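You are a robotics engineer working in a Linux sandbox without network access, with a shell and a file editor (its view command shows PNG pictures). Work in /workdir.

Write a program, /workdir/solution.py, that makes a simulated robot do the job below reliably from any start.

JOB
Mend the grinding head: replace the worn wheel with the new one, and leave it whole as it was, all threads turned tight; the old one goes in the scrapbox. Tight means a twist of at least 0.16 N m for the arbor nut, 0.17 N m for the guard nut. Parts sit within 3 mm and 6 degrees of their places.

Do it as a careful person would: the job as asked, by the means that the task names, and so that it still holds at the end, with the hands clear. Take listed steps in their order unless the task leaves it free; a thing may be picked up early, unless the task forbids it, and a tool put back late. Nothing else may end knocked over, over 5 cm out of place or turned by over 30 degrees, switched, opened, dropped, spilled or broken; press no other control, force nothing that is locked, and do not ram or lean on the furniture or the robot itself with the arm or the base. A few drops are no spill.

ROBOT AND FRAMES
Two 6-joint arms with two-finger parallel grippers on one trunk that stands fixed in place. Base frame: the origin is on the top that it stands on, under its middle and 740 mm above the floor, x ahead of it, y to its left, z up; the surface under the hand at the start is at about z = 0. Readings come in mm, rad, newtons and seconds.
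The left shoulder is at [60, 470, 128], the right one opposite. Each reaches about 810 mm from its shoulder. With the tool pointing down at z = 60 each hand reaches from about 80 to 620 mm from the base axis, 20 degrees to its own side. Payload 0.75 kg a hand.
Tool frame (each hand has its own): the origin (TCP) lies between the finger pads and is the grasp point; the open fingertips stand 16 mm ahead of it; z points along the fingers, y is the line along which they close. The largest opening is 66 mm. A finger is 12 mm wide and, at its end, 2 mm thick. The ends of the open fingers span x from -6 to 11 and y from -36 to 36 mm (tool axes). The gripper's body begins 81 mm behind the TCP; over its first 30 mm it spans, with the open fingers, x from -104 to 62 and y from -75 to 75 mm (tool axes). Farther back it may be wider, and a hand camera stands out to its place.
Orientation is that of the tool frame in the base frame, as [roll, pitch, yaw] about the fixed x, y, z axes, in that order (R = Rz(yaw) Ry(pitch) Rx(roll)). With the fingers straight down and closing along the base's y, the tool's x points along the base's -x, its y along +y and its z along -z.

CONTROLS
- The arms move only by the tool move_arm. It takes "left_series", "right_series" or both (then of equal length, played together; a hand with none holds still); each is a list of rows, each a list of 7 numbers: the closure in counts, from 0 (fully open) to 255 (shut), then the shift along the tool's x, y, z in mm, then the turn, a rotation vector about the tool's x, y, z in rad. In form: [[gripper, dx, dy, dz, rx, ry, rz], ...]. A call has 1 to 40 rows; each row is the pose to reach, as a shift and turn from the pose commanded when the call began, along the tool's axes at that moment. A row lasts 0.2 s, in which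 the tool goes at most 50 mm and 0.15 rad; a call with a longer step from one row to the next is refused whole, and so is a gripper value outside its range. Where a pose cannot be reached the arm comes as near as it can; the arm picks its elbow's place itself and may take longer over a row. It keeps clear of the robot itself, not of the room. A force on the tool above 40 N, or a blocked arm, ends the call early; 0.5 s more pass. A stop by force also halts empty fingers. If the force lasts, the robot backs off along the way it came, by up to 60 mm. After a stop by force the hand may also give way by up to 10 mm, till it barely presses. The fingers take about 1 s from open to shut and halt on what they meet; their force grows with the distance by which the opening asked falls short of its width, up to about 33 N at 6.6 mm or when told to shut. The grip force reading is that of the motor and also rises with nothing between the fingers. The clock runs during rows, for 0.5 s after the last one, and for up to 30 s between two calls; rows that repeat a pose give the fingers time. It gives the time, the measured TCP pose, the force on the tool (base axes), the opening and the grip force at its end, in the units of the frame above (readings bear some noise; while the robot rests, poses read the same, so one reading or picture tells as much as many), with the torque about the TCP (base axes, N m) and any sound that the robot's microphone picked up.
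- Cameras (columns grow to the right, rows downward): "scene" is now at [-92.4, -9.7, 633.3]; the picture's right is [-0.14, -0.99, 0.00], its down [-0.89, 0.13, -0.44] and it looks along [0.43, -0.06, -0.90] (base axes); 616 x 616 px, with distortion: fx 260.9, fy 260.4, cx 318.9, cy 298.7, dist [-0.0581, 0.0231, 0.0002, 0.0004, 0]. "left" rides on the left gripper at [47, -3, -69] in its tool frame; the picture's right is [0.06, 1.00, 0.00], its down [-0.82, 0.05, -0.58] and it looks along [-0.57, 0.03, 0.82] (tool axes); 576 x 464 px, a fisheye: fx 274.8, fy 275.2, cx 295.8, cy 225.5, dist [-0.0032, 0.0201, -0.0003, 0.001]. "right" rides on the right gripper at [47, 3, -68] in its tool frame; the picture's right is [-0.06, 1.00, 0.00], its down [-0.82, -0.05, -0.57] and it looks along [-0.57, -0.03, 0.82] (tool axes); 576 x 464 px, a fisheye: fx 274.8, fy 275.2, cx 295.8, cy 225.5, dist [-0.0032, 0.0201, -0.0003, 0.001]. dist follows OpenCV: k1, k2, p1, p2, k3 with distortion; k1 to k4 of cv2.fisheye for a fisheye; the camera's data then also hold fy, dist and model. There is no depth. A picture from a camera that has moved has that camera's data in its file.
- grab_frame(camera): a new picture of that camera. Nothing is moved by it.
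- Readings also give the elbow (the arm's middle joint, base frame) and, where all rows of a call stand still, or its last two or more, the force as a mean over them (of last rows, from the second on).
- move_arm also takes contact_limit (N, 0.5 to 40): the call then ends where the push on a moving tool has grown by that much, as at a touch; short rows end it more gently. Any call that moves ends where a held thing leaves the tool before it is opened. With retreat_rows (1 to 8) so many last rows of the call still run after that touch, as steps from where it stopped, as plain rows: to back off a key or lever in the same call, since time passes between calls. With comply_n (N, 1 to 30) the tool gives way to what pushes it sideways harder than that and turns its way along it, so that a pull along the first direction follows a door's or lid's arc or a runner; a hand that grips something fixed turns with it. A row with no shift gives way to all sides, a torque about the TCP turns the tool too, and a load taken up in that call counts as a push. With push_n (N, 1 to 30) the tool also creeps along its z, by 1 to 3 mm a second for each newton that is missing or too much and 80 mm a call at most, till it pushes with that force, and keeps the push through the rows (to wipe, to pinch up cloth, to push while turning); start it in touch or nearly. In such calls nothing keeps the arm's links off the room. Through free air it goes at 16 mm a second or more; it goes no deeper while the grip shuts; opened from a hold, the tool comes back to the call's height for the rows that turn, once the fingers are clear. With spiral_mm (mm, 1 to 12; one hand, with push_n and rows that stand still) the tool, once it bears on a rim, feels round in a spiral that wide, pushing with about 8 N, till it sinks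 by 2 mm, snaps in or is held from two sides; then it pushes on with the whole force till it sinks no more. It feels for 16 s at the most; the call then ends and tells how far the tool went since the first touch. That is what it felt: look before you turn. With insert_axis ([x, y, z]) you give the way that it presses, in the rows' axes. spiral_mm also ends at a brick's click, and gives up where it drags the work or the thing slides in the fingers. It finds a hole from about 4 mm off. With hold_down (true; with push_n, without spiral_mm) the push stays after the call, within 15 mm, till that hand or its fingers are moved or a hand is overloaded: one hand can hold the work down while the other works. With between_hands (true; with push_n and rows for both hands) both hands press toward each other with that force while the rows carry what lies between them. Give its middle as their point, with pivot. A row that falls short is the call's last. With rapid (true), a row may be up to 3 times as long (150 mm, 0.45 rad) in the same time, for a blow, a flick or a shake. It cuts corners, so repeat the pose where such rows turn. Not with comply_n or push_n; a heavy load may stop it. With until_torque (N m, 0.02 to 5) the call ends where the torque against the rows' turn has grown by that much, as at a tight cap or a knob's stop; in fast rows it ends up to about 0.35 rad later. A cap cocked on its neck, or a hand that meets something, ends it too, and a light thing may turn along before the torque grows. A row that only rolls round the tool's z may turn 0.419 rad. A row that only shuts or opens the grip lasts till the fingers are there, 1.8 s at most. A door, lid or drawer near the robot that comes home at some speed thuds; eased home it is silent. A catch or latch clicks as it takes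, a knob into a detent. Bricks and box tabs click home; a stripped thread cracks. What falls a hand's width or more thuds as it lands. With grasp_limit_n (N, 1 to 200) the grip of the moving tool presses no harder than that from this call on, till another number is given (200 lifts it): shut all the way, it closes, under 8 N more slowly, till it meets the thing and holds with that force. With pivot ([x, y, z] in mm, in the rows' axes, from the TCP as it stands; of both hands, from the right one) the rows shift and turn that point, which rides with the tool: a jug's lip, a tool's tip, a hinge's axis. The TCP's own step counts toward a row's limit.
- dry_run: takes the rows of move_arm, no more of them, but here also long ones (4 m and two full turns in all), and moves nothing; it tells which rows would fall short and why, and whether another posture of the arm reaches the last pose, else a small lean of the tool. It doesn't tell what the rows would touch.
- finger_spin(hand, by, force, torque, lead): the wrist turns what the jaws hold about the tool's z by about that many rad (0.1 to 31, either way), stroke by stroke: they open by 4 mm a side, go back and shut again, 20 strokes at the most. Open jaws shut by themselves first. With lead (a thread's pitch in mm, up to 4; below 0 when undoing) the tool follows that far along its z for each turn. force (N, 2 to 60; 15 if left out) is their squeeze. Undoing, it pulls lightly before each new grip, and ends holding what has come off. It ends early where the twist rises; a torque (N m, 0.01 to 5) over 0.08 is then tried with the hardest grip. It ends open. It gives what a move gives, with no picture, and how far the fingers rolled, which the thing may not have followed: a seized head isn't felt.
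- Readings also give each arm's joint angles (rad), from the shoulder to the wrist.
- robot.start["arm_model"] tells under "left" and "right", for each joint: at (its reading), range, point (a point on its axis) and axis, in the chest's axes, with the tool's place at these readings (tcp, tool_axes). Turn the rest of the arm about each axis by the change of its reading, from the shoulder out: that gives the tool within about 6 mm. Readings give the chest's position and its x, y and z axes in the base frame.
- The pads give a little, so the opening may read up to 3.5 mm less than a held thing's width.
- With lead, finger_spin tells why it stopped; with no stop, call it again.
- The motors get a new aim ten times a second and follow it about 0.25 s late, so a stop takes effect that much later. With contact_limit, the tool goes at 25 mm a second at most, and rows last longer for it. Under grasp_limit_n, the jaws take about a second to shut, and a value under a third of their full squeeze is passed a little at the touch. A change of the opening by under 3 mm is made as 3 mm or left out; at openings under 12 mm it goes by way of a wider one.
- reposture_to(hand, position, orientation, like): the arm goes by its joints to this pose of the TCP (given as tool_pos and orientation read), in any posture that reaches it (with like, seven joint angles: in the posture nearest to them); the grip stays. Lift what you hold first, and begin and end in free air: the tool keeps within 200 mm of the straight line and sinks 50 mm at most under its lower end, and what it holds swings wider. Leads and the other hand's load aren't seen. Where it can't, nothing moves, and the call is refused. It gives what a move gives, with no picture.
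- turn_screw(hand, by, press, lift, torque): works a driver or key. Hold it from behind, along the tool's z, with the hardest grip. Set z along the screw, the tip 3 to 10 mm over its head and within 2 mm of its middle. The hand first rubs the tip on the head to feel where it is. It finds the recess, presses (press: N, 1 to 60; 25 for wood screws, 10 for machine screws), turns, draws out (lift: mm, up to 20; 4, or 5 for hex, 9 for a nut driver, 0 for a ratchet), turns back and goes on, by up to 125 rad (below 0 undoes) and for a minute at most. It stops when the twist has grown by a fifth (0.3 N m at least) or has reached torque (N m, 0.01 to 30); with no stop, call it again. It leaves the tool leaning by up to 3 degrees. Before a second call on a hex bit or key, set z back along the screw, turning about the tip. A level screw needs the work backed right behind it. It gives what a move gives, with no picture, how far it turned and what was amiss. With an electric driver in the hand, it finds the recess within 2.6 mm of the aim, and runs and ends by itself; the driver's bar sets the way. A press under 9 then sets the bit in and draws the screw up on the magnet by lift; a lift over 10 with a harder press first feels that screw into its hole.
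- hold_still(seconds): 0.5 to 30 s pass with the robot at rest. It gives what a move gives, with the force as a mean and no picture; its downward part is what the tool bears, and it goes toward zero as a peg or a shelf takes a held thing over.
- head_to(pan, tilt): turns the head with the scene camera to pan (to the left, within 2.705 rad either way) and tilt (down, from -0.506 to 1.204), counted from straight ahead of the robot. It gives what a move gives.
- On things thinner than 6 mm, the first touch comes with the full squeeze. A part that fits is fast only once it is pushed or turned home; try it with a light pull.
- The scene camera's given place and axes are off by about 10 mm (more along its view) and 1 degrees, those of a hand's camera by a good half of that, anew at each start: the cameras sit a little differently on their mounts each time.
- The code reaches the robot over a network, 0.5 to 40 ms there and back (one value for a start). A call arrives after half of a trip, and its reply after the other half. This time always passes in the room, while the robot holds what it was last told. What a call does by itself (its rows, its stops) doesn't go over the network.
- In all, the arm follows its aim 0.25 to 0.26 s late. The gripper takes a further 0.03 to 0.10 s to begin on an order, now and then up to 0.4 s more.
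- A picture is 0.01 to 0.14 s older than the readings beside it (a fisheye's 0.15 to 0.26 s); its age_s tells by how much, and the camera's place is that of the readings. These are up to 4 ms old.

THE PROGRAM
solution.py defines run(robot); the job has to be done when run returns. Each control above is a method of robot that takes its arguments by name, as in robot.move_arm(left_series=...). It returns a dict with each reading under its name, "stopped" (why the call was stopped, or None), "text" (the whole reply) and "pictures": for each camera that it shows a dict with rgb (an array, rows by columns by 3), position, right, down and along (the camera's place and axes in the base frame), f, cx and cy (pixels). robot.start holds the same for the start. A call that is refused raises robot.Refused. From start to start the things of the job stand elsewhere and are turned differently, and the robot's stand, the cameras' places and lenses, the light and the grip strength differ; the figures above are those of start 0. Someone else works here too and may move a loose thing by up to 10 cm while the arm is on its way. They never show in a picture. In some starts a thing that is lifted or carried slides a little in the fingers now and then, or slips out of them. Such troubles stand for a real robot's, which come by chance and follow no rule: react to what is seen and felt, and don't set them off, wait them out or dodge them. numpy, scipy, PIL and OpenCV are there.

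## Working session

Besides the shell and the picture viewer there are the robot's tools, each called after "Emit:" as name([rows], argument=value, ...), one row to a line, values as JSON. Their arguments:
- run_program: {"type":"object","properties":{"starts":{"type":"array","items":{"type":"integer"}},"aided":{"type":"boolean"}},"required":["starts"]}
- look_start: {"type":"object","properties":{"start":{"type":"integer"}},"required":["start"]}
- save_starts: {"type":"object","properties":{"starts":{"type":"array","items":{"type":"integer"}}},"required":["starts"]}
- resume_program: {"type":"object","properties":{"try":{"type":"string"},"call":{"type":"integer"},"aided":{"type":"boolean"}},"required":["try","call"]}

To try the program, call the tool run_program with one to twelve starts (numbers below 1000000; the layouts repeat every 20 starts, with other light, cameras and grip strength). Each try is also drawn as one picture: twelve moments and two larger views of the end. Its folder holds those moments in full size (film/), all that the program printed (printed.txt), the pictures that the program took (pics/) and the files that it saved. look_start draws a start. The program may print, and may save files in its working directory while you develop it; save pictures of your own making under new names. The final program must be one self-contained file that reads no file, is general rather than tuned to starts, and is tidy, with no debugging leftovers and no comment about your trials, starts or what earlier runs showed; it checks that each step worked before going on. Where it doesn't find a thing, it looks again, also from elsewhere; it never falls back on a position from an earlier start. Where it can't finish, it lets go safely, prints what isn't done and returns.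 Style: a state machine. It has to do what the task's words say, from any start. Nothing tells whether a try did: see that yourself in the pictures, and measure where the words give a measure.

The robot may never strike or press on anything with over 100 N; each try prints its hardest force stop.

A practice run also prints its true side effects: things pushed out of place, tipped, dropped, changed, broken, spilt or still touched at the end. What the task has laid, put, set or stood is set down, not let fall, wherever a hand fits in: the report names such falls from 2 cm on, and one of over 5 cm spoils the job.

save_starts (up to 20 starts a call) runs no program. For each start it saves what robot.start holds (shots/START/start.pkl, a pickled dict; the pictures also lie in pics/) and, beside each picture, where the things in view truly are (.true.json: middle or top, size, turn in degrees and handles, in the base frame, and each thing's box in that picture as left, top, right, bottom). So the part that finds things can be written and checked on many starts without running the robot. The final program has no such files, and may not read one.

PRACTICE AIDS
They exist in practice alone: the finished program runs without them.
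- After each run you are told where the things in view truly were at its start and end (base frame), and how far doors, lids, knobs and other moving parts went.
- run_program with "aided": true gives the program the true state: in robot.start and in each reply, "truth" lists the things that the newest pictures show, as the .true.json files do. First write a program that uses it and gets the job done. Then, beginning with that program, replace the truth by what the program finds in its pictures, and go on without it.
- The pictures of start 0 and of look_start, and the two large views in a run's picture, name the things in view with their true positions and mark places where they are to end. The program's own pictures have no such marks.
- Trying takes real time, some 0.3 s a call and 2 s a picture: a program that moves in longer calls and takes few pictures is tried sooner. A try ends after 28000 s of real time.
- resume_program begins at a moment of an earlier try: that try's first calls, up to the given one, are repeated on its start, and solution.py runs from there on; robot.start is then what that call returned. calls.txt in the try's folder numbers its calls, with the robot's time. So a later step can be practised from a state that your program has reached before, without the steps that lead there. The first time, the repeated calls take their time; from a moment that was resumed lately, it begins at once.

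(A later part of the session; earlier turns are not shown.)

```bash
cd /workdir && ls && wc -l src/* dev/* && cat src/a_geom.py src/b_parts.py
```

```text
dev
pics
runs
shots
solution.py
src
start0
view
    78 src/a_geom.py
   107 src/b_parts.py
   220 src/c_vision.py
   200 src/d_arm.py
   407 dev/ba1.pkl
    59 dev/ba1.py
    47 dev/base.py
    11 dev/dbg.py
    29 dev/e1.py
    35 dev/e2.py
    38 dev/e3.py
    21 dev/err1.py
    21 dev/err2.py
    37 dev/fing0.py
    71 dev/fing1.py
    26 dev/fk.py
    14 dev/fr1.py
    37 dev/geo.py
    37 dev/kin.py
   107 dev/mdl.py
    18 dev/mont.py
    11 dev/mounts.pkl
    16 dev/x1.py
    20 dev/zoom.py
  1667 total
"""Changes the wheel of the grinding head.

All work is done in the frame of the head: origin on the bench under the arbor, y along the guard, z up (mm).
The hand cameras fit edge models of the parts; that tells where the parts are and corrects the arms' readings.
"""
import cv2
import numpy as np
from scipy.spatial.transform import Rotation

# ---------------------------------------------------------------- geometry

DOWN = np.diag([-1.0, 1.0, -1.0])
UP = np.array([0.0, 0.0, 1.0])


class Trouble(Exception):
    """A step did not work."""


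def rot(vector):
    return cv2.Rodrigues(np.asarray(vector, float))[0]


def rotvec(matrix):
    return Rotation.from_matrix(matrix).as_rotvec()


def pose(rotation, position):
    out = np.eye(4)
    out[:3, :3], out[:3, 3] = rotation, position
    return out


def at(x, y, z, yaw=0.0):
    return pose(rot([0, 0, yaw]), [x, y, z])


def twist(x):
    return pose(rot(x[3:6]), x[:3])


def untwist(frame):
    return np.r_[frame[:3, 3], rotvec(frame[:3, :3])]


def inv(frame):
    return pose(frame[:3, :3].T, -frame[:3, :3].T @ frame[:3, 3])


def apply(frame, points):
    return np.asarray(points, float) @ frame[:3, :3].T + frame[:3, 3]


def shifted(frame, x=0.0, y=0.0, z=0.0):
    return pose(frame[:3, :3], frame[:3, 3] + [x, y, z])


def hand_down(position, yaw):
    return pose(rot([0, 0, yaw]) @ DOWN, position)


def heading(frame):
    """Turn about the vertical of a part, or of a tool that points down."""
    return np.arctan2(-frame[0, 1], frame[1, 1])


def tilt(frame):
    return np.arccos(min(1.0, abs(frame[2, 2])))


def wrap(angle):
    return (angle + np.pi) % (2 * np.pi) - np.pi


def norm(vectors):
    return np.linalg.norm(vectors, axis=-1)


# ---------------------------------------------------------------- shapes of the parts

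COLOURS = {'wood': (150, 112, 62), 'green': (98, 115, 92), 'orange': (190, 68, 24), 'black': (42, 40, 38),
           'steel': (128, 120, 102), 'screw': (170, 165, 150), 'brass': (135, 95, 18), 'worn': (70, 60, 52),
           'pink': (215, 130, 130), 'blue': (55, 100, 140), 'red': (120, 24, 20), 'hole': (40, 32, 25),
           'unknown': (0, 0, 0)}
MATERIALS = list(COLOURS)
LOG_COLOURS = np.log(np.array(list(COLOURS.values())) + 8.0)
WOOD, UNKNOWN = MATERIALS.index('wood'), MATERIALS.index('unknown')


class Block:
    def __init__(self, material, low, high):
        self.material, self.low, self.high = MATERIALS.index(material), np.array(low, float), np.array(high, float)

    def span(self, origin, rays):
        a, b = (self.low - origin) / rays, (self.high - origin) / rays
        return np.minimum(a, b).max(1), np.maximum(a, b).min(1)

    def outline(self, eye):
        points, tangents = [], []
        for axis in range(3):
            length = self.high[axis] - self.low[axis]
            count = int(np.clip(length / 3.7 + 0.13, 2, 40))
            for first in (self.low, self.high):
                for second in (self.low, self.high):
                    line = np.tile(first, (count, 1))
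                    line[:, (axis + 2) % 3] = second[(axis + 2) % 3]
                    line[:, axis] = self.low[axis] + length * (np.arange(count) + 0.5) / count
                    points.append(line)
                    tangents.append(np.tile(np.eye(3)[axis], (count, 1)))
        return np.vstack(points), np.vstack(tangents)


class Round:
    """An upright cylinder, or a cone where the top has a radius of its own."""

    def __init__(self, material, radius, bottom, top, x=0.0, y=0.0, top_radius=None):
        self.material, self.radius, self.bottom, self.top = MATERIALS.index(material), radius, bottom, top
        self.middle = np.array([x, y], float)
        self.slope = 0.0 if top_radius is None else (top_radius - radius) / (top - bottom)

    def radius_at(self, z):
        return self.radius + self.slope * (z - self.bottom)

    def span(self, origin, rays):
        low, high = (self.bottom - origin[2]) / rays[:, 2], (self.top - origin[2]) / rays[:, 2]
        offset, radius, growth = origin[:2] - self.middle, self.radius_at(origin[2]), self.slope * rays[:, 2]
        a = rays[:, 0] ** 2 + rays[:, 1] ** 2 - growth ** 2
        b = rays[:, :2] @ offset - radius * growth
        root = np.sqrt(b * b - a * (offset @ offset - radius ** 2))
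        enter = np.where((a > 0) | (growth > 0), (-b - root) / a, -np.inf)
        leave = np.where((a > 0) | (growth < 0), (-b + root) / a, np.inf)
        return np.maximum(np.minimum(low, high), enter), np.minimum(np.maximum(low, high), leave)

    def surface(self, angle, z):
        angle, z = np.broadcast_arrays(angle, z)
        radius = self.radius_at(z)
        return np.c_[self.middle[0] + radius * np.cos(angle), self.middle[1] + radius * np.sin(angle), z]

    def outline(self, eye):
        points, tangents = [], []
        angles = np.linspace(0, 2 * np.pi, int(np.clip(self.radius * 3.3 + 0.137, 12, 60)), endpoint=False)
        for z in (self.top, self.bottom)[:1 + (self.top - self.bottom > 0.5)]:
            points.append(self.surface(angles, z))
            tangents.append(np.c_[-np.sin(angles), np.cos(angles), 0 * angles])
        count = int((self.top - self.bottom) / 2.3 + 0.137)
        if count:
            heights = self.bottom + (self.top - self.bottom) * (np.arange(count) + 0.5) / count
            offset = eye[:2] - self.middle
            aside = np.arccos(np.clip(self.radius_at(eye[2]) / (norm(offset) + 1e-6), -1, 1))
            for angle in np.arctan2(offset[1], offset[0]) + np.array([-aside, aside]):
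                points.append(self.surface(angle, heights))
                tangents.append(np.tile([self.slope * np.cos(angle), self.slope * np.sin(angle), 1], (count, 1)))
        return np.vstack(points), np.vstack(tangents)


POST_Y = 74.0
STUD_TOP = 124.0
SPINDLE_TOP = 90.0

HEAD = [Block('green', [-54.3, -99, 0], [54.3, 99, 13.7]), Round('green', 36, 13.7, 34, top_radius=32),
        Block('unknown', [-54.5, -48, 0], [-53.3, 48, 12.7]), Block('unknown', [30, -9, 15], [52, 9, 32]),
        Round('steel', 14, 34, 45), Round('steel', 7, 45, SPINDLE_TOP),
        *[Round('screw', 4.5, 13.7, 15.4, x, y) for x in (-43.2, 43.2) for y in (-88.2, 88.2)],
        *[Round('steel', 8.9, 13.7, 105, 0, y) for y in (-POST_Y, POST_Y)],
        *[Round('steel', 3, 105, STUD_TOP, 0, y) for y in (-POST_Y, POST_Y)]]
GUARD = [Block('orange', [-15.9, -90, 0], [15.9, 90, 5]), Round('orange', 41.8, -2.8, 0),
         Round('black', 6.7, 5, 16), Round('black', 12.7, 16, 28.7),
         Block('unknown', [0, -42, -60], [12, -38, -3]), Block('unknown', [0, 38, -60], [12, 42, -3]),
         Block('unknown', [12, -40, -60], [30, -28, -3]), Block('unknown', [12, 28, -60], [30, 40, -3]),
         Block('unknown', [28, -30, -60], [42, 30, -3])]
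GUARD_NUT = [Round('black', 8.3, 0, 5.9), Round('black', 12.2, 5.9, 16.3)]
ARBOR_NUT = [Round('brass', 9, 0, 6), Round('brass', 14.5, 6, 16)]
FLANGE = [Round('steel', 18.2, 0, 11)]
WORN_WHEEL = [Round('worn', 27.6, 0, 19)]
NEW_WHEEL = [Round('pink', 28, 0, 19), Round('blue', 19, 19, 19.05), Round('hole', 8.5, 19.05, 19.1)]
SCRAPBOX = [Block('red', [-60, -60, 0], [60, 60, 35])]


class Part:
    """A thing with its shape and its pose: in the head's frame, or in the tool's frame of the arm that holds it."""

    def __init__(self, name, solids, place):
        self.name, self.solids, self.pose, self.holder = name, solids, place, None
```

```bash
cd /workdir && cat src/c_vision.py src/d_arm.py
```

```text
# ---------------------------------------------------------------- pictures

FINGER_EDGES = np.array([[[6.2, 0, 16], [-0.8, 0, 16]], [[-3.1, 0.35, 11.75], [-25.5, 6.6, -50.2]],
                         [[9.05, 3.45, 12.45], [16.8, 20.4, -26.25]], [[9.95, 6.5, -43.1], [16.15, 7.35, -49.7]],
                         [[12.7, 7.6, -55.55], [5.2, 7.35, -55.6]], [[-18.85, 7.75, -62.2], [-18.95, 7.75, -68.5]]])
FINGER_EDGE_POINTS = (6, 30, 20, 8, 8, 8)
FINGER_EDGE_SIDES = (1, 1, -1, 1, 1, 1)
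FINGER_OUTLINE = np.array([[8.5, 0, 16], [-1.7, 0, 16], [-26, 6.6, -51], [-26, 7, -57], [-19, 7.7, -62], [-19, 8, -72],
                           [0, 20, -85], [18, 28, -72], [18, 28, -59], [25, 28, -52], [24, 28, -44], [18.5, 24, -35]])
HUE_FIRST = np.eye(3) - 0.2


class View:
    """One picture, with its lens and the camera's pose as the robot reads it."""

    def __init__(self, picture):
        self.image = cv2.GaussianBlur(picture['rgb'].astype(np.float32), (0, 0), 0.8)
        self.focal = np.array([picture['f'], picture['fy']])
        self.centre = np.array([picture['cx'], picture['cy']])
        self.dist, self.fisheye = np.array(picture['dist']), picture['model'] == 'fisheye'
        axes = np.array([picture['right'], picture['down'], picture['along']]).T
        self.read_pose = pose(Rotation.from_matrix(axes).as_matrix(), picture['position'])
        self.camera = self.read_pose
        self.free = np.zeros(self.image.shape[:2], np.uint8)
        self.free[4:-4, 4:-4] = 1

    def stretch(self, r):
        k, r2 = self.dist, r * r
        return 1 + r2 * (k[0] + r2 * (k[1] + (r2 * (k[2] + r2 * k[3]) if self.fisheye else 0)))

    def project(self, points):
        side = norm(points[..., :2]) + 1e-9
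        angle = np.arctan2(side, points[..., 2])
        r = angle if self.fisheye else np.tan(np.minimum(angle, 1.2))
        return points[..., :2] * (r * self.stretch(r) / side)[..., None] * self.focal + self.centre

    def rays(self, pixels):
        flat = (np.asarray(pixels, float) - self.centre) / self.focal
        r = seen = norm(flat) + 1e-9
        for _ in range(8):
            r = seen / self.stretch(r)
        angle = r if self.fisheye else np.arctan(r)
        return np.concatenate([flat * (np.sin(angle) / seen)[..., None], np.cos(angle)[..., None]], -1)

    def on_level(self, pixels, z):
        rays, eye = self.rays(pixels) @ self.camera[:3, :3].T, self.camera[:3, 3]
        return eye + rays * ((z - eye[2]) / np.minimum(rays[..., 2], -1e-3))[..., None]

    def normals(self, points, tangents):
        pixels = self.project(points)
        along = self.project(points + 0.05 * tangents) - pixels
        along /= norm(along)[:, None] + 1e-12
        return pixels, np.c_[-along[:, 1], along[:, 0]]

    def sensitivity(self, points, normals):
        """How far an edge moves across itself, in pixels, for each mm that its point moves."""
        here = self.project(points)
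        return np.stack([((self.project(points + step) - here) * normals).sum(1) / 1e-3
                         for step in np.eye(3) * 1e-3], 1)

    def hide_fingers(self, mount, opening):
        self.free[:] = 0
        cv2.circle(self.free, tuple(int(c) for c in self.centre), 280, 1, -1)
        self.free[:4] = self.free[-30:] = self.free[:, :4] = self.free[:, -4:] = 0
        outline = np.linspace(FINGER_OUTLINE, np.roll(FINGER_OUTLINE, -1, 0), 8, axis=1).reshape(-1, 3)
        for side in (-1, 1):
            pixels = self.project(apply(inv(mount), (outline + [0, opening / 2, 0]) * [1, side, 1]))
            cv2.fillPoly(self.free, [pixels.round().astype(np.int32)], 0)
            cv2.polylines(self.free, [pixels.round().astype(np.int32)], True, 0, 7)

    def is_free(self, pixels):
        return sample(self.free, pixels[None], cv2.INTER_NEAREST)[0] > 0

    def find_edges(self, pixels, normals, steps, reach):
        """Offset across each edge to the best change of colour like steps (zero: any change), and how good it is."""
        offsets = np.arange(-reach - 3, reach + 4)
        profile = sample(self.image, pixels[:, None] + offsets[None, :, None] * normals[:, None])
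        slope = norm(profile[:, 4:-2] - profile[:, 2:-4])
        shade = np.log(profile + 8) @ HUE_FIRST
        change = (shade[:, 5:-1] + shade[:, 6:] - shade[:, :-6] - shade[:, 1:-5]) / 2
        wanted = steps @ HUE_FIRST
        size = norm(wanted)[:, None] + 1e-9
        along = (change * wanted[:, None]).sum(2) / size
        score = np.clip(along / size / 0.6, 0, 1) * np.clip((along / (norm(change) + 1e-6) - 0.3) / 0.5, 0, 1)
        score = np.where(size > 1e-6, score, 1) * np.clip(slope / 15, 0, 1)
        score[:, 1:-1] *= (slope[:, 1:-1] >= slope[:, :-2]) & (slope[:, 1:-1] >= slope[:, 2:])
        score[:, [0, -1]] = 0
        best = np.clip(np.argmax(score * np.exp(-0.5 * (offsets[3:-3] / reach) ** 2), 1), 1, 2 * reach - 1)
        before, top, after = (slope[np.arange(len(best)), best + i] for i in (-1, 0, 1))
        fine = np.clip(0.5 * (before - after) / np.minimum(before - 2 * top + after, -1e-9), -1, 1)
        return best - reach + fine, score[np.arange(len(best)), best]


def sample(image, pixels, mode=cv2.INTER_LINEAR):
    return cv2.remap(image, pixels.astype(np.float32), None, mode, borderMode=cv2.BORDER_REPLICATE)


def robust_step(jacobian, offsets, scores, reach, state, stiffness):
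    """The change of state that brings the edges onto those found, held by the prior's stiffness; and its spread."""
    step = np.zeros(len(state))
    for scale in np.maximum(reach / np.array([1, 2, 4, 6, 6]), 0.7):
        weights = scores / (1 + ((offsets - jacobian @ step) / scale) ** 2) ** 2 / max(1, scale) ** 2
        spread = np.linalg.inv(jacobian.T @ (jacobian * weights[:, None]) + stiffness)
        step = spread @ (jacobian.T @ (weights * offsets) - stiffness @ state)
    return step, spread


def fit_mount(view, given, opening):
    """The camera's true pose in the tool's frame, from the edges of the open fingers; and the share that fits."""
    lines = [(np.linspace(*edge + [0, opening / 2, 0], count) * [1, side, 1],
              np.tile((edge[1] - edge[0]) * [1, side, 1] * side * inward, (count, 1)) / norm(edge[1] - edge[0]))
             for side in (-1, 1) for edge, count, inward in zip(FINGER_EDGES, FINGER_EDGE_POINTS, FINGER_EDGE_SIDES)]
    points, tangents = (np.vstack(column) for column in zip(*lines))
    local = apply(inv(given), points)
    _, normals = view.normals(local, tangents @ given[:3, :3])
    shade = np.log(cv2.GaussianBlur(view.image.mean(2), (0, 0), 2.5) + 10)
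    gradient = np.dstack([cv2.Sobel(shade, -1, 1, 0), cv2.Sobel(shade, -1, 0, 1)])
    shifts = np.mgrid[-13:13.1:1, -13:13.1:1, -24:24.1:2].reshape(3, -1).T
    contrast = (sample(gradient, view.project(local[None, ::2] - shifts[:, None])) * normals[::2]).sum(2)
    state = np.r_[shifts[np.clip(contrast, -1, 0.8).mean(1).argmax()], 0, 0, 0]
    stiffness = np.diag(np.array([8, 8, 15, 0.012, 0.012, 0.012]) ** -2.0)
    for reach in (7, 5, 4, 3, 3):
        mount = given @ twist(state)
        local = apply(inv(mount), points)
        pixels, normals = view.normals(local, tangents @ mount[:3, :3])
        offsets, scores = view.find_edges(pixels, normals, np.full((len(points), 3), 0.7), reach)
        inside = view.is_free(pixels) & (norm(pixels - view.centre) < 282)
        moves = view.sensitivity(local, normals)
        jacobian = -np.c_[moves, np.cross(local, moves)]
        state = state + robust_step(jacobian, offsets, scores * inside, reach, state, stiffness)[0]
    return given @ twist(state), np.mean(((np.abs(offsets) < 0.7) & (scores > 0.2))[inside])


def cast(parts, frames, rays):
    """Material and distance of what each ray from the camera meets first; frames are the parts' poses as it sees them."""
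    material, distance = np.full(len(rays), WOOD), np.full(len(rays), np.inf)
    with np.errstate(all='ignore'):
        for part, frame in zip(parts, frames):
            origin, local = inv(frame)[:3, 3], rays @ frame[:3, :3]
            for solid in part.solids:
                enter, leave = solid.span(origin, local)
                nearer = (enter <= leave) & (enter > 0) & (enter < distance)
                material[nearer], distance[nearer] = solid.material, enter[nearer]
    return material, distance


def visible_edges(view, parts, frames, shown):
    """Points on the edges of the shown parts that the picture should show, and the change of colour across each."""
    points, tangents, owner, wooden = [], [], [], []
    for index in shown:
        frame = frames[index]
        for solid in parts[index].solids:
            if solid.material != UNKNOWN:
                line, along = solid.outline(inv(frame)[:3, 3])
                points.append(apply(frame, line))
                tangents.append(along @ frame[:3, :3].T)
                owner += [index] * len(line)
                wooden += [solid.material == WOOD] * len(line)
    points = np.vstack(points)
    pixels, normals = view.normals(points, np.vstack(tangents))
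    points, pixels, normals, owner, wooden = (np.asarray(a)[view.is_free(pixels)]
                                              for a in (points, pixels, normals, owner, wooden))
    beside = pixels[:, None] + np.array([-2.5, -0.25, 0.25, 2.5])[None, :, None] * normals[:, None]
    material, distance = (a.reshape(-1, 4) for a in cast(parts, frames, view.rays(beside.reshape(-1, 2))))
    keep = ((material[:, 0] == material[:, 1]) & (material[:, 2] == material[:, 3]) & (material != UNKNOWN).all(1)
            & ((material[:, 1] != material[:, 2]) | wooden) & (distance[:, 1:3].min(1) > norm(points) - 3))
    steps = LOG_COLOURS[material[:, 2]] - LOG_COLOURS[material[:, 1]]
    return points[keep], pixels[keep], normals[keep], steps[keep], owner[keep]


class Fit:
    """Moves the camera and the loose parts until the edges of the shown parts lie on those in the picture.

    poses gives each part's pose: in the head's frame, or in the camera's for the part named as held.
    loose gives for each part that may move its spread along and about its own axes.
    """

    def __init__(self, view, poses, shown, loose, camera_spread, reaches, held=None, first_guess=None):
        parts = list(poses)
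        movers = list(loose)
        stiffness = np.diag(np.concatenate([np.zeros(6)] + [np.array(loose[p], float) ** -2.0 for p in movers]))
        stiffness[:6, :6] = np.linalg.inv(camera_spread)
        state = np.zeros(len(stiffness))
        if first_guess is not None:
            state[:6] = first_guess
        self.found, self.expected = dict.fromkeys(parts, 0), dict.fromkeys(parts, 0)
        spread = np.linalg.inv(stiffness)
        for reach in (*reaches, None):
            self.shift, self.spread = state[:6], spread[:6, :6]
            self.camera = view.camera @ twist(self.shift)
            self.poses = dict(poses)
            self.poses.update({p: poses[p] @ twist(state[6 * i + 6:6 * i + 12]) for i, p in enumerate(movers)})
            frames = [self.poses[p] if p is held else inv(self.camera) @ self.poses[p] for p in parts]
            points, pixels, normals, steps, owner = visible_edges(view, parts, frames, [parts.index(p) for p in shown])
            if len(points) < 8:
                return
            offsets, scores = view.find_edges(pixels, normals, steps, reach or 3)
            if reach is None:
                break
            moves = view.sensitivity(points, normals)
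            jacobian = np.zeros((len(points), len(state)))
            jacobian[:, :6] = -np.c_[moves, np.cross(points, moves)]
            if held in poses:
                jacobian[owner == parts.index(held), :6] = 0
            for i, part in enumerate(movers):
                mine, frame = owner == parts.index(part), frames[parts.index(part)]
                local = moves[mine] @ frame[:3, :3]
                jacobian[mine, 6 * i + 6:6 * i + 12] = np.c_[local, np.cross(apply(inv(frame), points[mine]), local)]
            step, spread = robust_step(jacobian, offsets, scores, reach, state, stiffness)
            state = state + step
        good = (np.abs(offsets) < 1.3) & (scores > 0.3)
        self.marks = pixels, offsets, scores
        for index, part in enumerate(parts):
            self.found[part], self.expected[part] = int(good[owner == index].sum()), int((owner == index).sum())

    def share(self, *parts):
        """The share of these parts' edges that were found."""
        return sum(self.found[p] for p in parts) / (sum(self.expected[p] for p in parts) + 8)


# ---------------------------------------------------------------- arms

JOINTS = [0, 1, 3, 4, 5, 6]
SAG = np.array([0, -0.020, -0.009, 0, 0, 0])
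FRICTION = np.array([0.0025, 0.016, 0.009, 0.0025, 0.004, 0.004])
FULL_OPENING = 66.0
SHUT = 255
ERROR_SPREAD = np.r_[0.04, 0.02, 0.02, 0.06, 0.04, 0.06, 0.015, 0.015, 12, 12, 3, 0.4, 0.3, 0.5, 0.004, 0.004]
LOCAL_SPREAD = np.array([0.5, 0.5, 0.6, 0.003, 0.003, 0.003])


class Link:
    """The robot's controls, with the newest readings."""

    def __init__(self, robot):
        self.robot, self.readings = robot, robot.start

    def call(self, control, **arguments):
        reply = getattr(self.robot, control)(**arguments)
        if 'left_tool_pos' in reply:
            self.readings = reply
        return reply

    def picture(self, camera):
        return View(self.call('grab_frame', camera=camera)['pictures'][camera])


class Arm:
    """One arm. A Kalman filter learns from the pictures how its true pose differs from the read one.

    The filter's state: six joint offsets, the flex of shoulder and elbow, the shift of the base, the tool's shift
    and lean, and a remainder that only holds near the last picture.
    """

    def __init__(self, link, side, base):
        self.link, self.side, self.base = link, side, base
        model = link.robot.start['arm_model'][side]
        chest = pose(np.array(link.readings['chest axes']).T, link.readings['chest position'])
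        self.zero, self.limits = np.array(model['at'])[JOINTS], np.array(model['range'])[JOINTS]
        self.pivots = apply(chest, np.array(model['point'])[JOINTS])
        self.axes = np.array(model['axis'])[JOINTS] @ chest[:3, :3].T
        self.axes /= norm(self.axes)[:, None]
        self.home = chest @ pose(Rotation.from_matrix(np.array(model['tool_axes']).T).as_matrix(), model['tcp'])
        self.shoulder = apply(base, self.pivots[1])
        self.length = norm(self.pivots[2] - self.pivots[1]) + norm(self.pivots[4] - self.pivots[2])
        self.wrist = norm(self.home[:3, 3] - self.pivots[4])
        self.error = np.zeros(22)
        self.error_spread = np.diag(np.r_[ERROR_SPREAD, LOCAL_SPREAD] ** 2)
        self.seen_at = self.joints()
        self.lead = np.zeros(6)
        self.closure, self.mount, self.load = 0, None, None

    def read(self, name):
        return self.link.readings[f'{self.side}_{name}']

    def read_pose(self):
        return pose(Rotation.from_euler('xyz', self.read('orientation')).as_matrix(), self.read('tool_pos'))

    def forward(self, joints):
        """The tool's pose in the base frame for these joint readings, and how it moves with each."""
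        frame, axes, pivots = np.eye(4), [], []
        for axis, pivot, angle in zip(self.axes, self.pivots, joints - self.zero):
            axes.append(frame[:3, :3] @ axis)
            pivots.append(apply(frame, pivot))
            turn = rot(axis * angle)
            frame = frame @ pose(turn, pivot - turn @ pivot)
        frame = frame @ self.home
        return frame, np.c_[np.cross(axes, frame[:3, 3] - np.array(pivots)), axes].T

    def joints(self):
        """The joint readings, refined by the finer reading of the tool's pose."""
        joints = np.array(self.read('joint angles'))[JOINTS]
        frame, jacobian = self.forward(joints)
        weights = np.array([0.2, 0.2, 0.2, 0.002, 0.002, 0.002]) ** -2.0
        return joints + np.linalg.solve(jacobian.T @ (jacobian * weights[:, None]) + np.eye(6) / 0.001 ** 2,
                                        jacobian.T @ (weights * difference(self.read_pose(), frame)))

    def truly(self, joints):
        """The tool's true pose in the head's frame, and how it moves with each number of the filter's state."""
        error = self.error
        lever = self.forward(joints)[1][2, 1:3] / 500
        frame, jacobian = self.forward(joints + error[:6] + np.r_[0, error[6:8] * lever, 0, 0, 0])
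        frame = self.base @ frame @ twist(np.r_[error[11:16], 0])
        jacobian = np.kron(np.eye(2), self.base[:3, :3]) @ jacobian
        tool = np.kron(np.eye(2), frame[:3, :3])[:, :5]
        frame = pose(rot(error[19:22]) @ frame[:3, :3], frame[:3, 3] + error[8:11] + error[16:19])
        return frame, np.c_[jacobian, jacobian[:, 1:3] * lever, np.eye(6)[:, :3], tool, np.eye(6)]

    def pose(self):
        return self.truly(self.joints())[0]

    def camera_spread(self):
        """Lets the local remainder fade with the way since the last picture; gives the spread of the camera's pose."""
        joints = self.joints()
        kept = np.r_[np.ones(16), np.full(6, 0.97 * np.exp(-norm((joints - self.seen_at) * [1, 1, 1, 1, 1, 0.3]) / 0.5))]
        self.seen_at, self.error = joints, self.error * kept
        self.error_spread = self.error_spread * np.outer(kept, kept)
        self.error_spread[16:, 16:] += np.diag(LOCAL_SPREAD ** 2 * (1 - kept[16:] ** 2))
        frame, jacobian = self.truly(joints)
        camera = frame @ self.mount
        carry = np.eye(6)
        carry[:3, 3:] = np.cross(np.eye(3), camera[:3, 3] - frame[:3, 3]).T
        self.seen_through = np.kron(np.eye(2), camera[:3, :3].T) @ carry @ jacobian
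        return self.seen_through @ self.error_spread @ self.seen_through.T

    def learn(self, fit):
        before = self.seen_through @ self.error_spread @ self.seen_through.T
        gain = self.error_spread @ self.seen_through.T @ np.linalg.inv(before)
        self.error = self.error + gain @ fit.shift
        self.error_spread = self.error_spread - gain @ (before - fit.spread) @ gain.T
        for _ in range(3):
            frame, jacobian = self.truly(self.seen_at)
            gain = self.error_spread @ jacobian.T @ np.linalg.inv(jacobian @ self.error_spread @ jacobian.T)
            self.error = self.error + gain @ difference(fit.camera @ inv(self.mount), frame)

    def stretch(self, target):
        """How far the wrist lies from the shoulder at this pose, as a share of the stretched arm."""
        return norm(apply(target, [0, 0, -self.wrist]) - self.shoulder) / self.length

    def solve(self, target, joints):
        for _ in range(40):
            frame, jacobian = self.truly(joints)
            miss = difference(target, frame)
            if norm(miss[:3]) < 0.01 and norm(miss[3:]) < 1e-4:
                return joints
            step = np.linalg.solve(jacobian[:, :6], miss)
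            joints = joints + step * min(1.0, 0.3 / np.abs(step).max())
            joints[2] = max(joints[2], self.limits[2, 0])
        raise Trouble(f'the {self.side} arm does not reach that far')

    def plan(self, target, stride, joints):
        """Joint readings along the straight way from joints to the target, turning the way that the wrist allows."""
        start = self.truly(joints)[0]
        turn = wrap(heading(target) - heading(start))
        swing = [np.arctan2(*(frame[:2, 3] - self.shoulder[:2])[::-1]) for frame in (start, target)]
        sense = np.sign(self.truly(joints)[1][5, 5])
        roll = joints[5] + sense * (turn - wrap(swing[1] - swing[0]))
        turn += sense * (wrap(roll) - roll)
        lean = rotvec(start[:3, :3].T @ rot([0, 0, -turn]) @ target[:3, :3])
        shift = target[:3, 3] - start[:3, 3]
        count = int(np.ceil(max(norm(shift) / stride, (abs(turn) + norm(lean)) / 0.085, 1)))
        way = []
        for share in np.arange(1, count + 1) / count:
            rotation = rot([0, 0, share * turn]) @ start[:3, :3] @ rot(share * lean)
            joints = self.solve(pose(rotation, start[:3, 3] + share * shift), joints)
            way.append(joints)
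        return way

    def play(self, way, rest=1, pressing=False, **options):
        """Follows the joint way. Each joint's aim leads by its friction, so that the joint itself keeps to the way."""
        before = self.joints()
        lead, aims = self.lead, []
        for last, joints in zip([before] + way, way):
            wanted = lead + 10 * (joints - last)
            lead = np.clip(wanted, np.minimum(-FRICTION, lead), np.maximum(FRICTION, lead))
            lead = np.where((joints - last) * lead < 0, np.clip(lead, -FRICTION, FRICTION), lead)
            aims.append(joints + lead)
        aims += aims[-1:] * rest
        aim = before + self.lead
        for first in range(0, len(aims), 40):
            origin = inv(self.forward(aim + SAG)[0])
            rows = [[self.closure, *untwist(origin @ self.forward(a + SAG)[0]).tolist()] for a in aims[first:first + 40]]
            reply = self.link.call('move_arm', **{f'{self.side}_series': rows}, **options)
            aim = aims[first:first + 40][-1]
            if reply['stopped']:
                self.lead = np.zeros(6)
                return reply['stopped']
        now = self.joints()
        self.lead = aim - now
        if not pressing:
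            moved = np.abs(way[-1] - before) > 0.01
            self.lead = np.clip(self.lead, -FRICTION, FRICTION)
        return None

    def move(self, *targets, stride=22.0, **options):
        way = [self.joints()]
        for target in targets:
            way += self.plan(target, stride, way[-1])
        return self.play(way[1:], **options)

    def settle(self, target, within=0.5, tries=6):
        """Corrects the pose until the tool is at the target; gives the miss that is left, in mm."""
        for attempt in range(tries + 1):
            miss = difference(target, self.pose())
            size = max(norm(miss[:2]), 0.6 * abs(miss[2]), 70 * norm(miss[3:]))
            if size < within or attempt == tries:
                return size
            self.move(target, stride=8.0)

    def grip(self, opening=None, **options):
        """Opens the fingers to that width, or shuts them; gives the width that they end at."""
        self.closure = SHUT if opening is None else int(round(SHUT * (1 - opening / FULL_OPENING)))
        self.link.call('move_arm', **{f'{self.side}_series': [[self.closure, 0, 0, 0, 0, 0, 0]] * 3}, **options)
        return self.read('opening')


def difference(target, frame):
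    return np.r_[target[:3, 3] - frame[:3, 3], rotvec(target[:3, :3] @ frame[:3, :3].T)]
```

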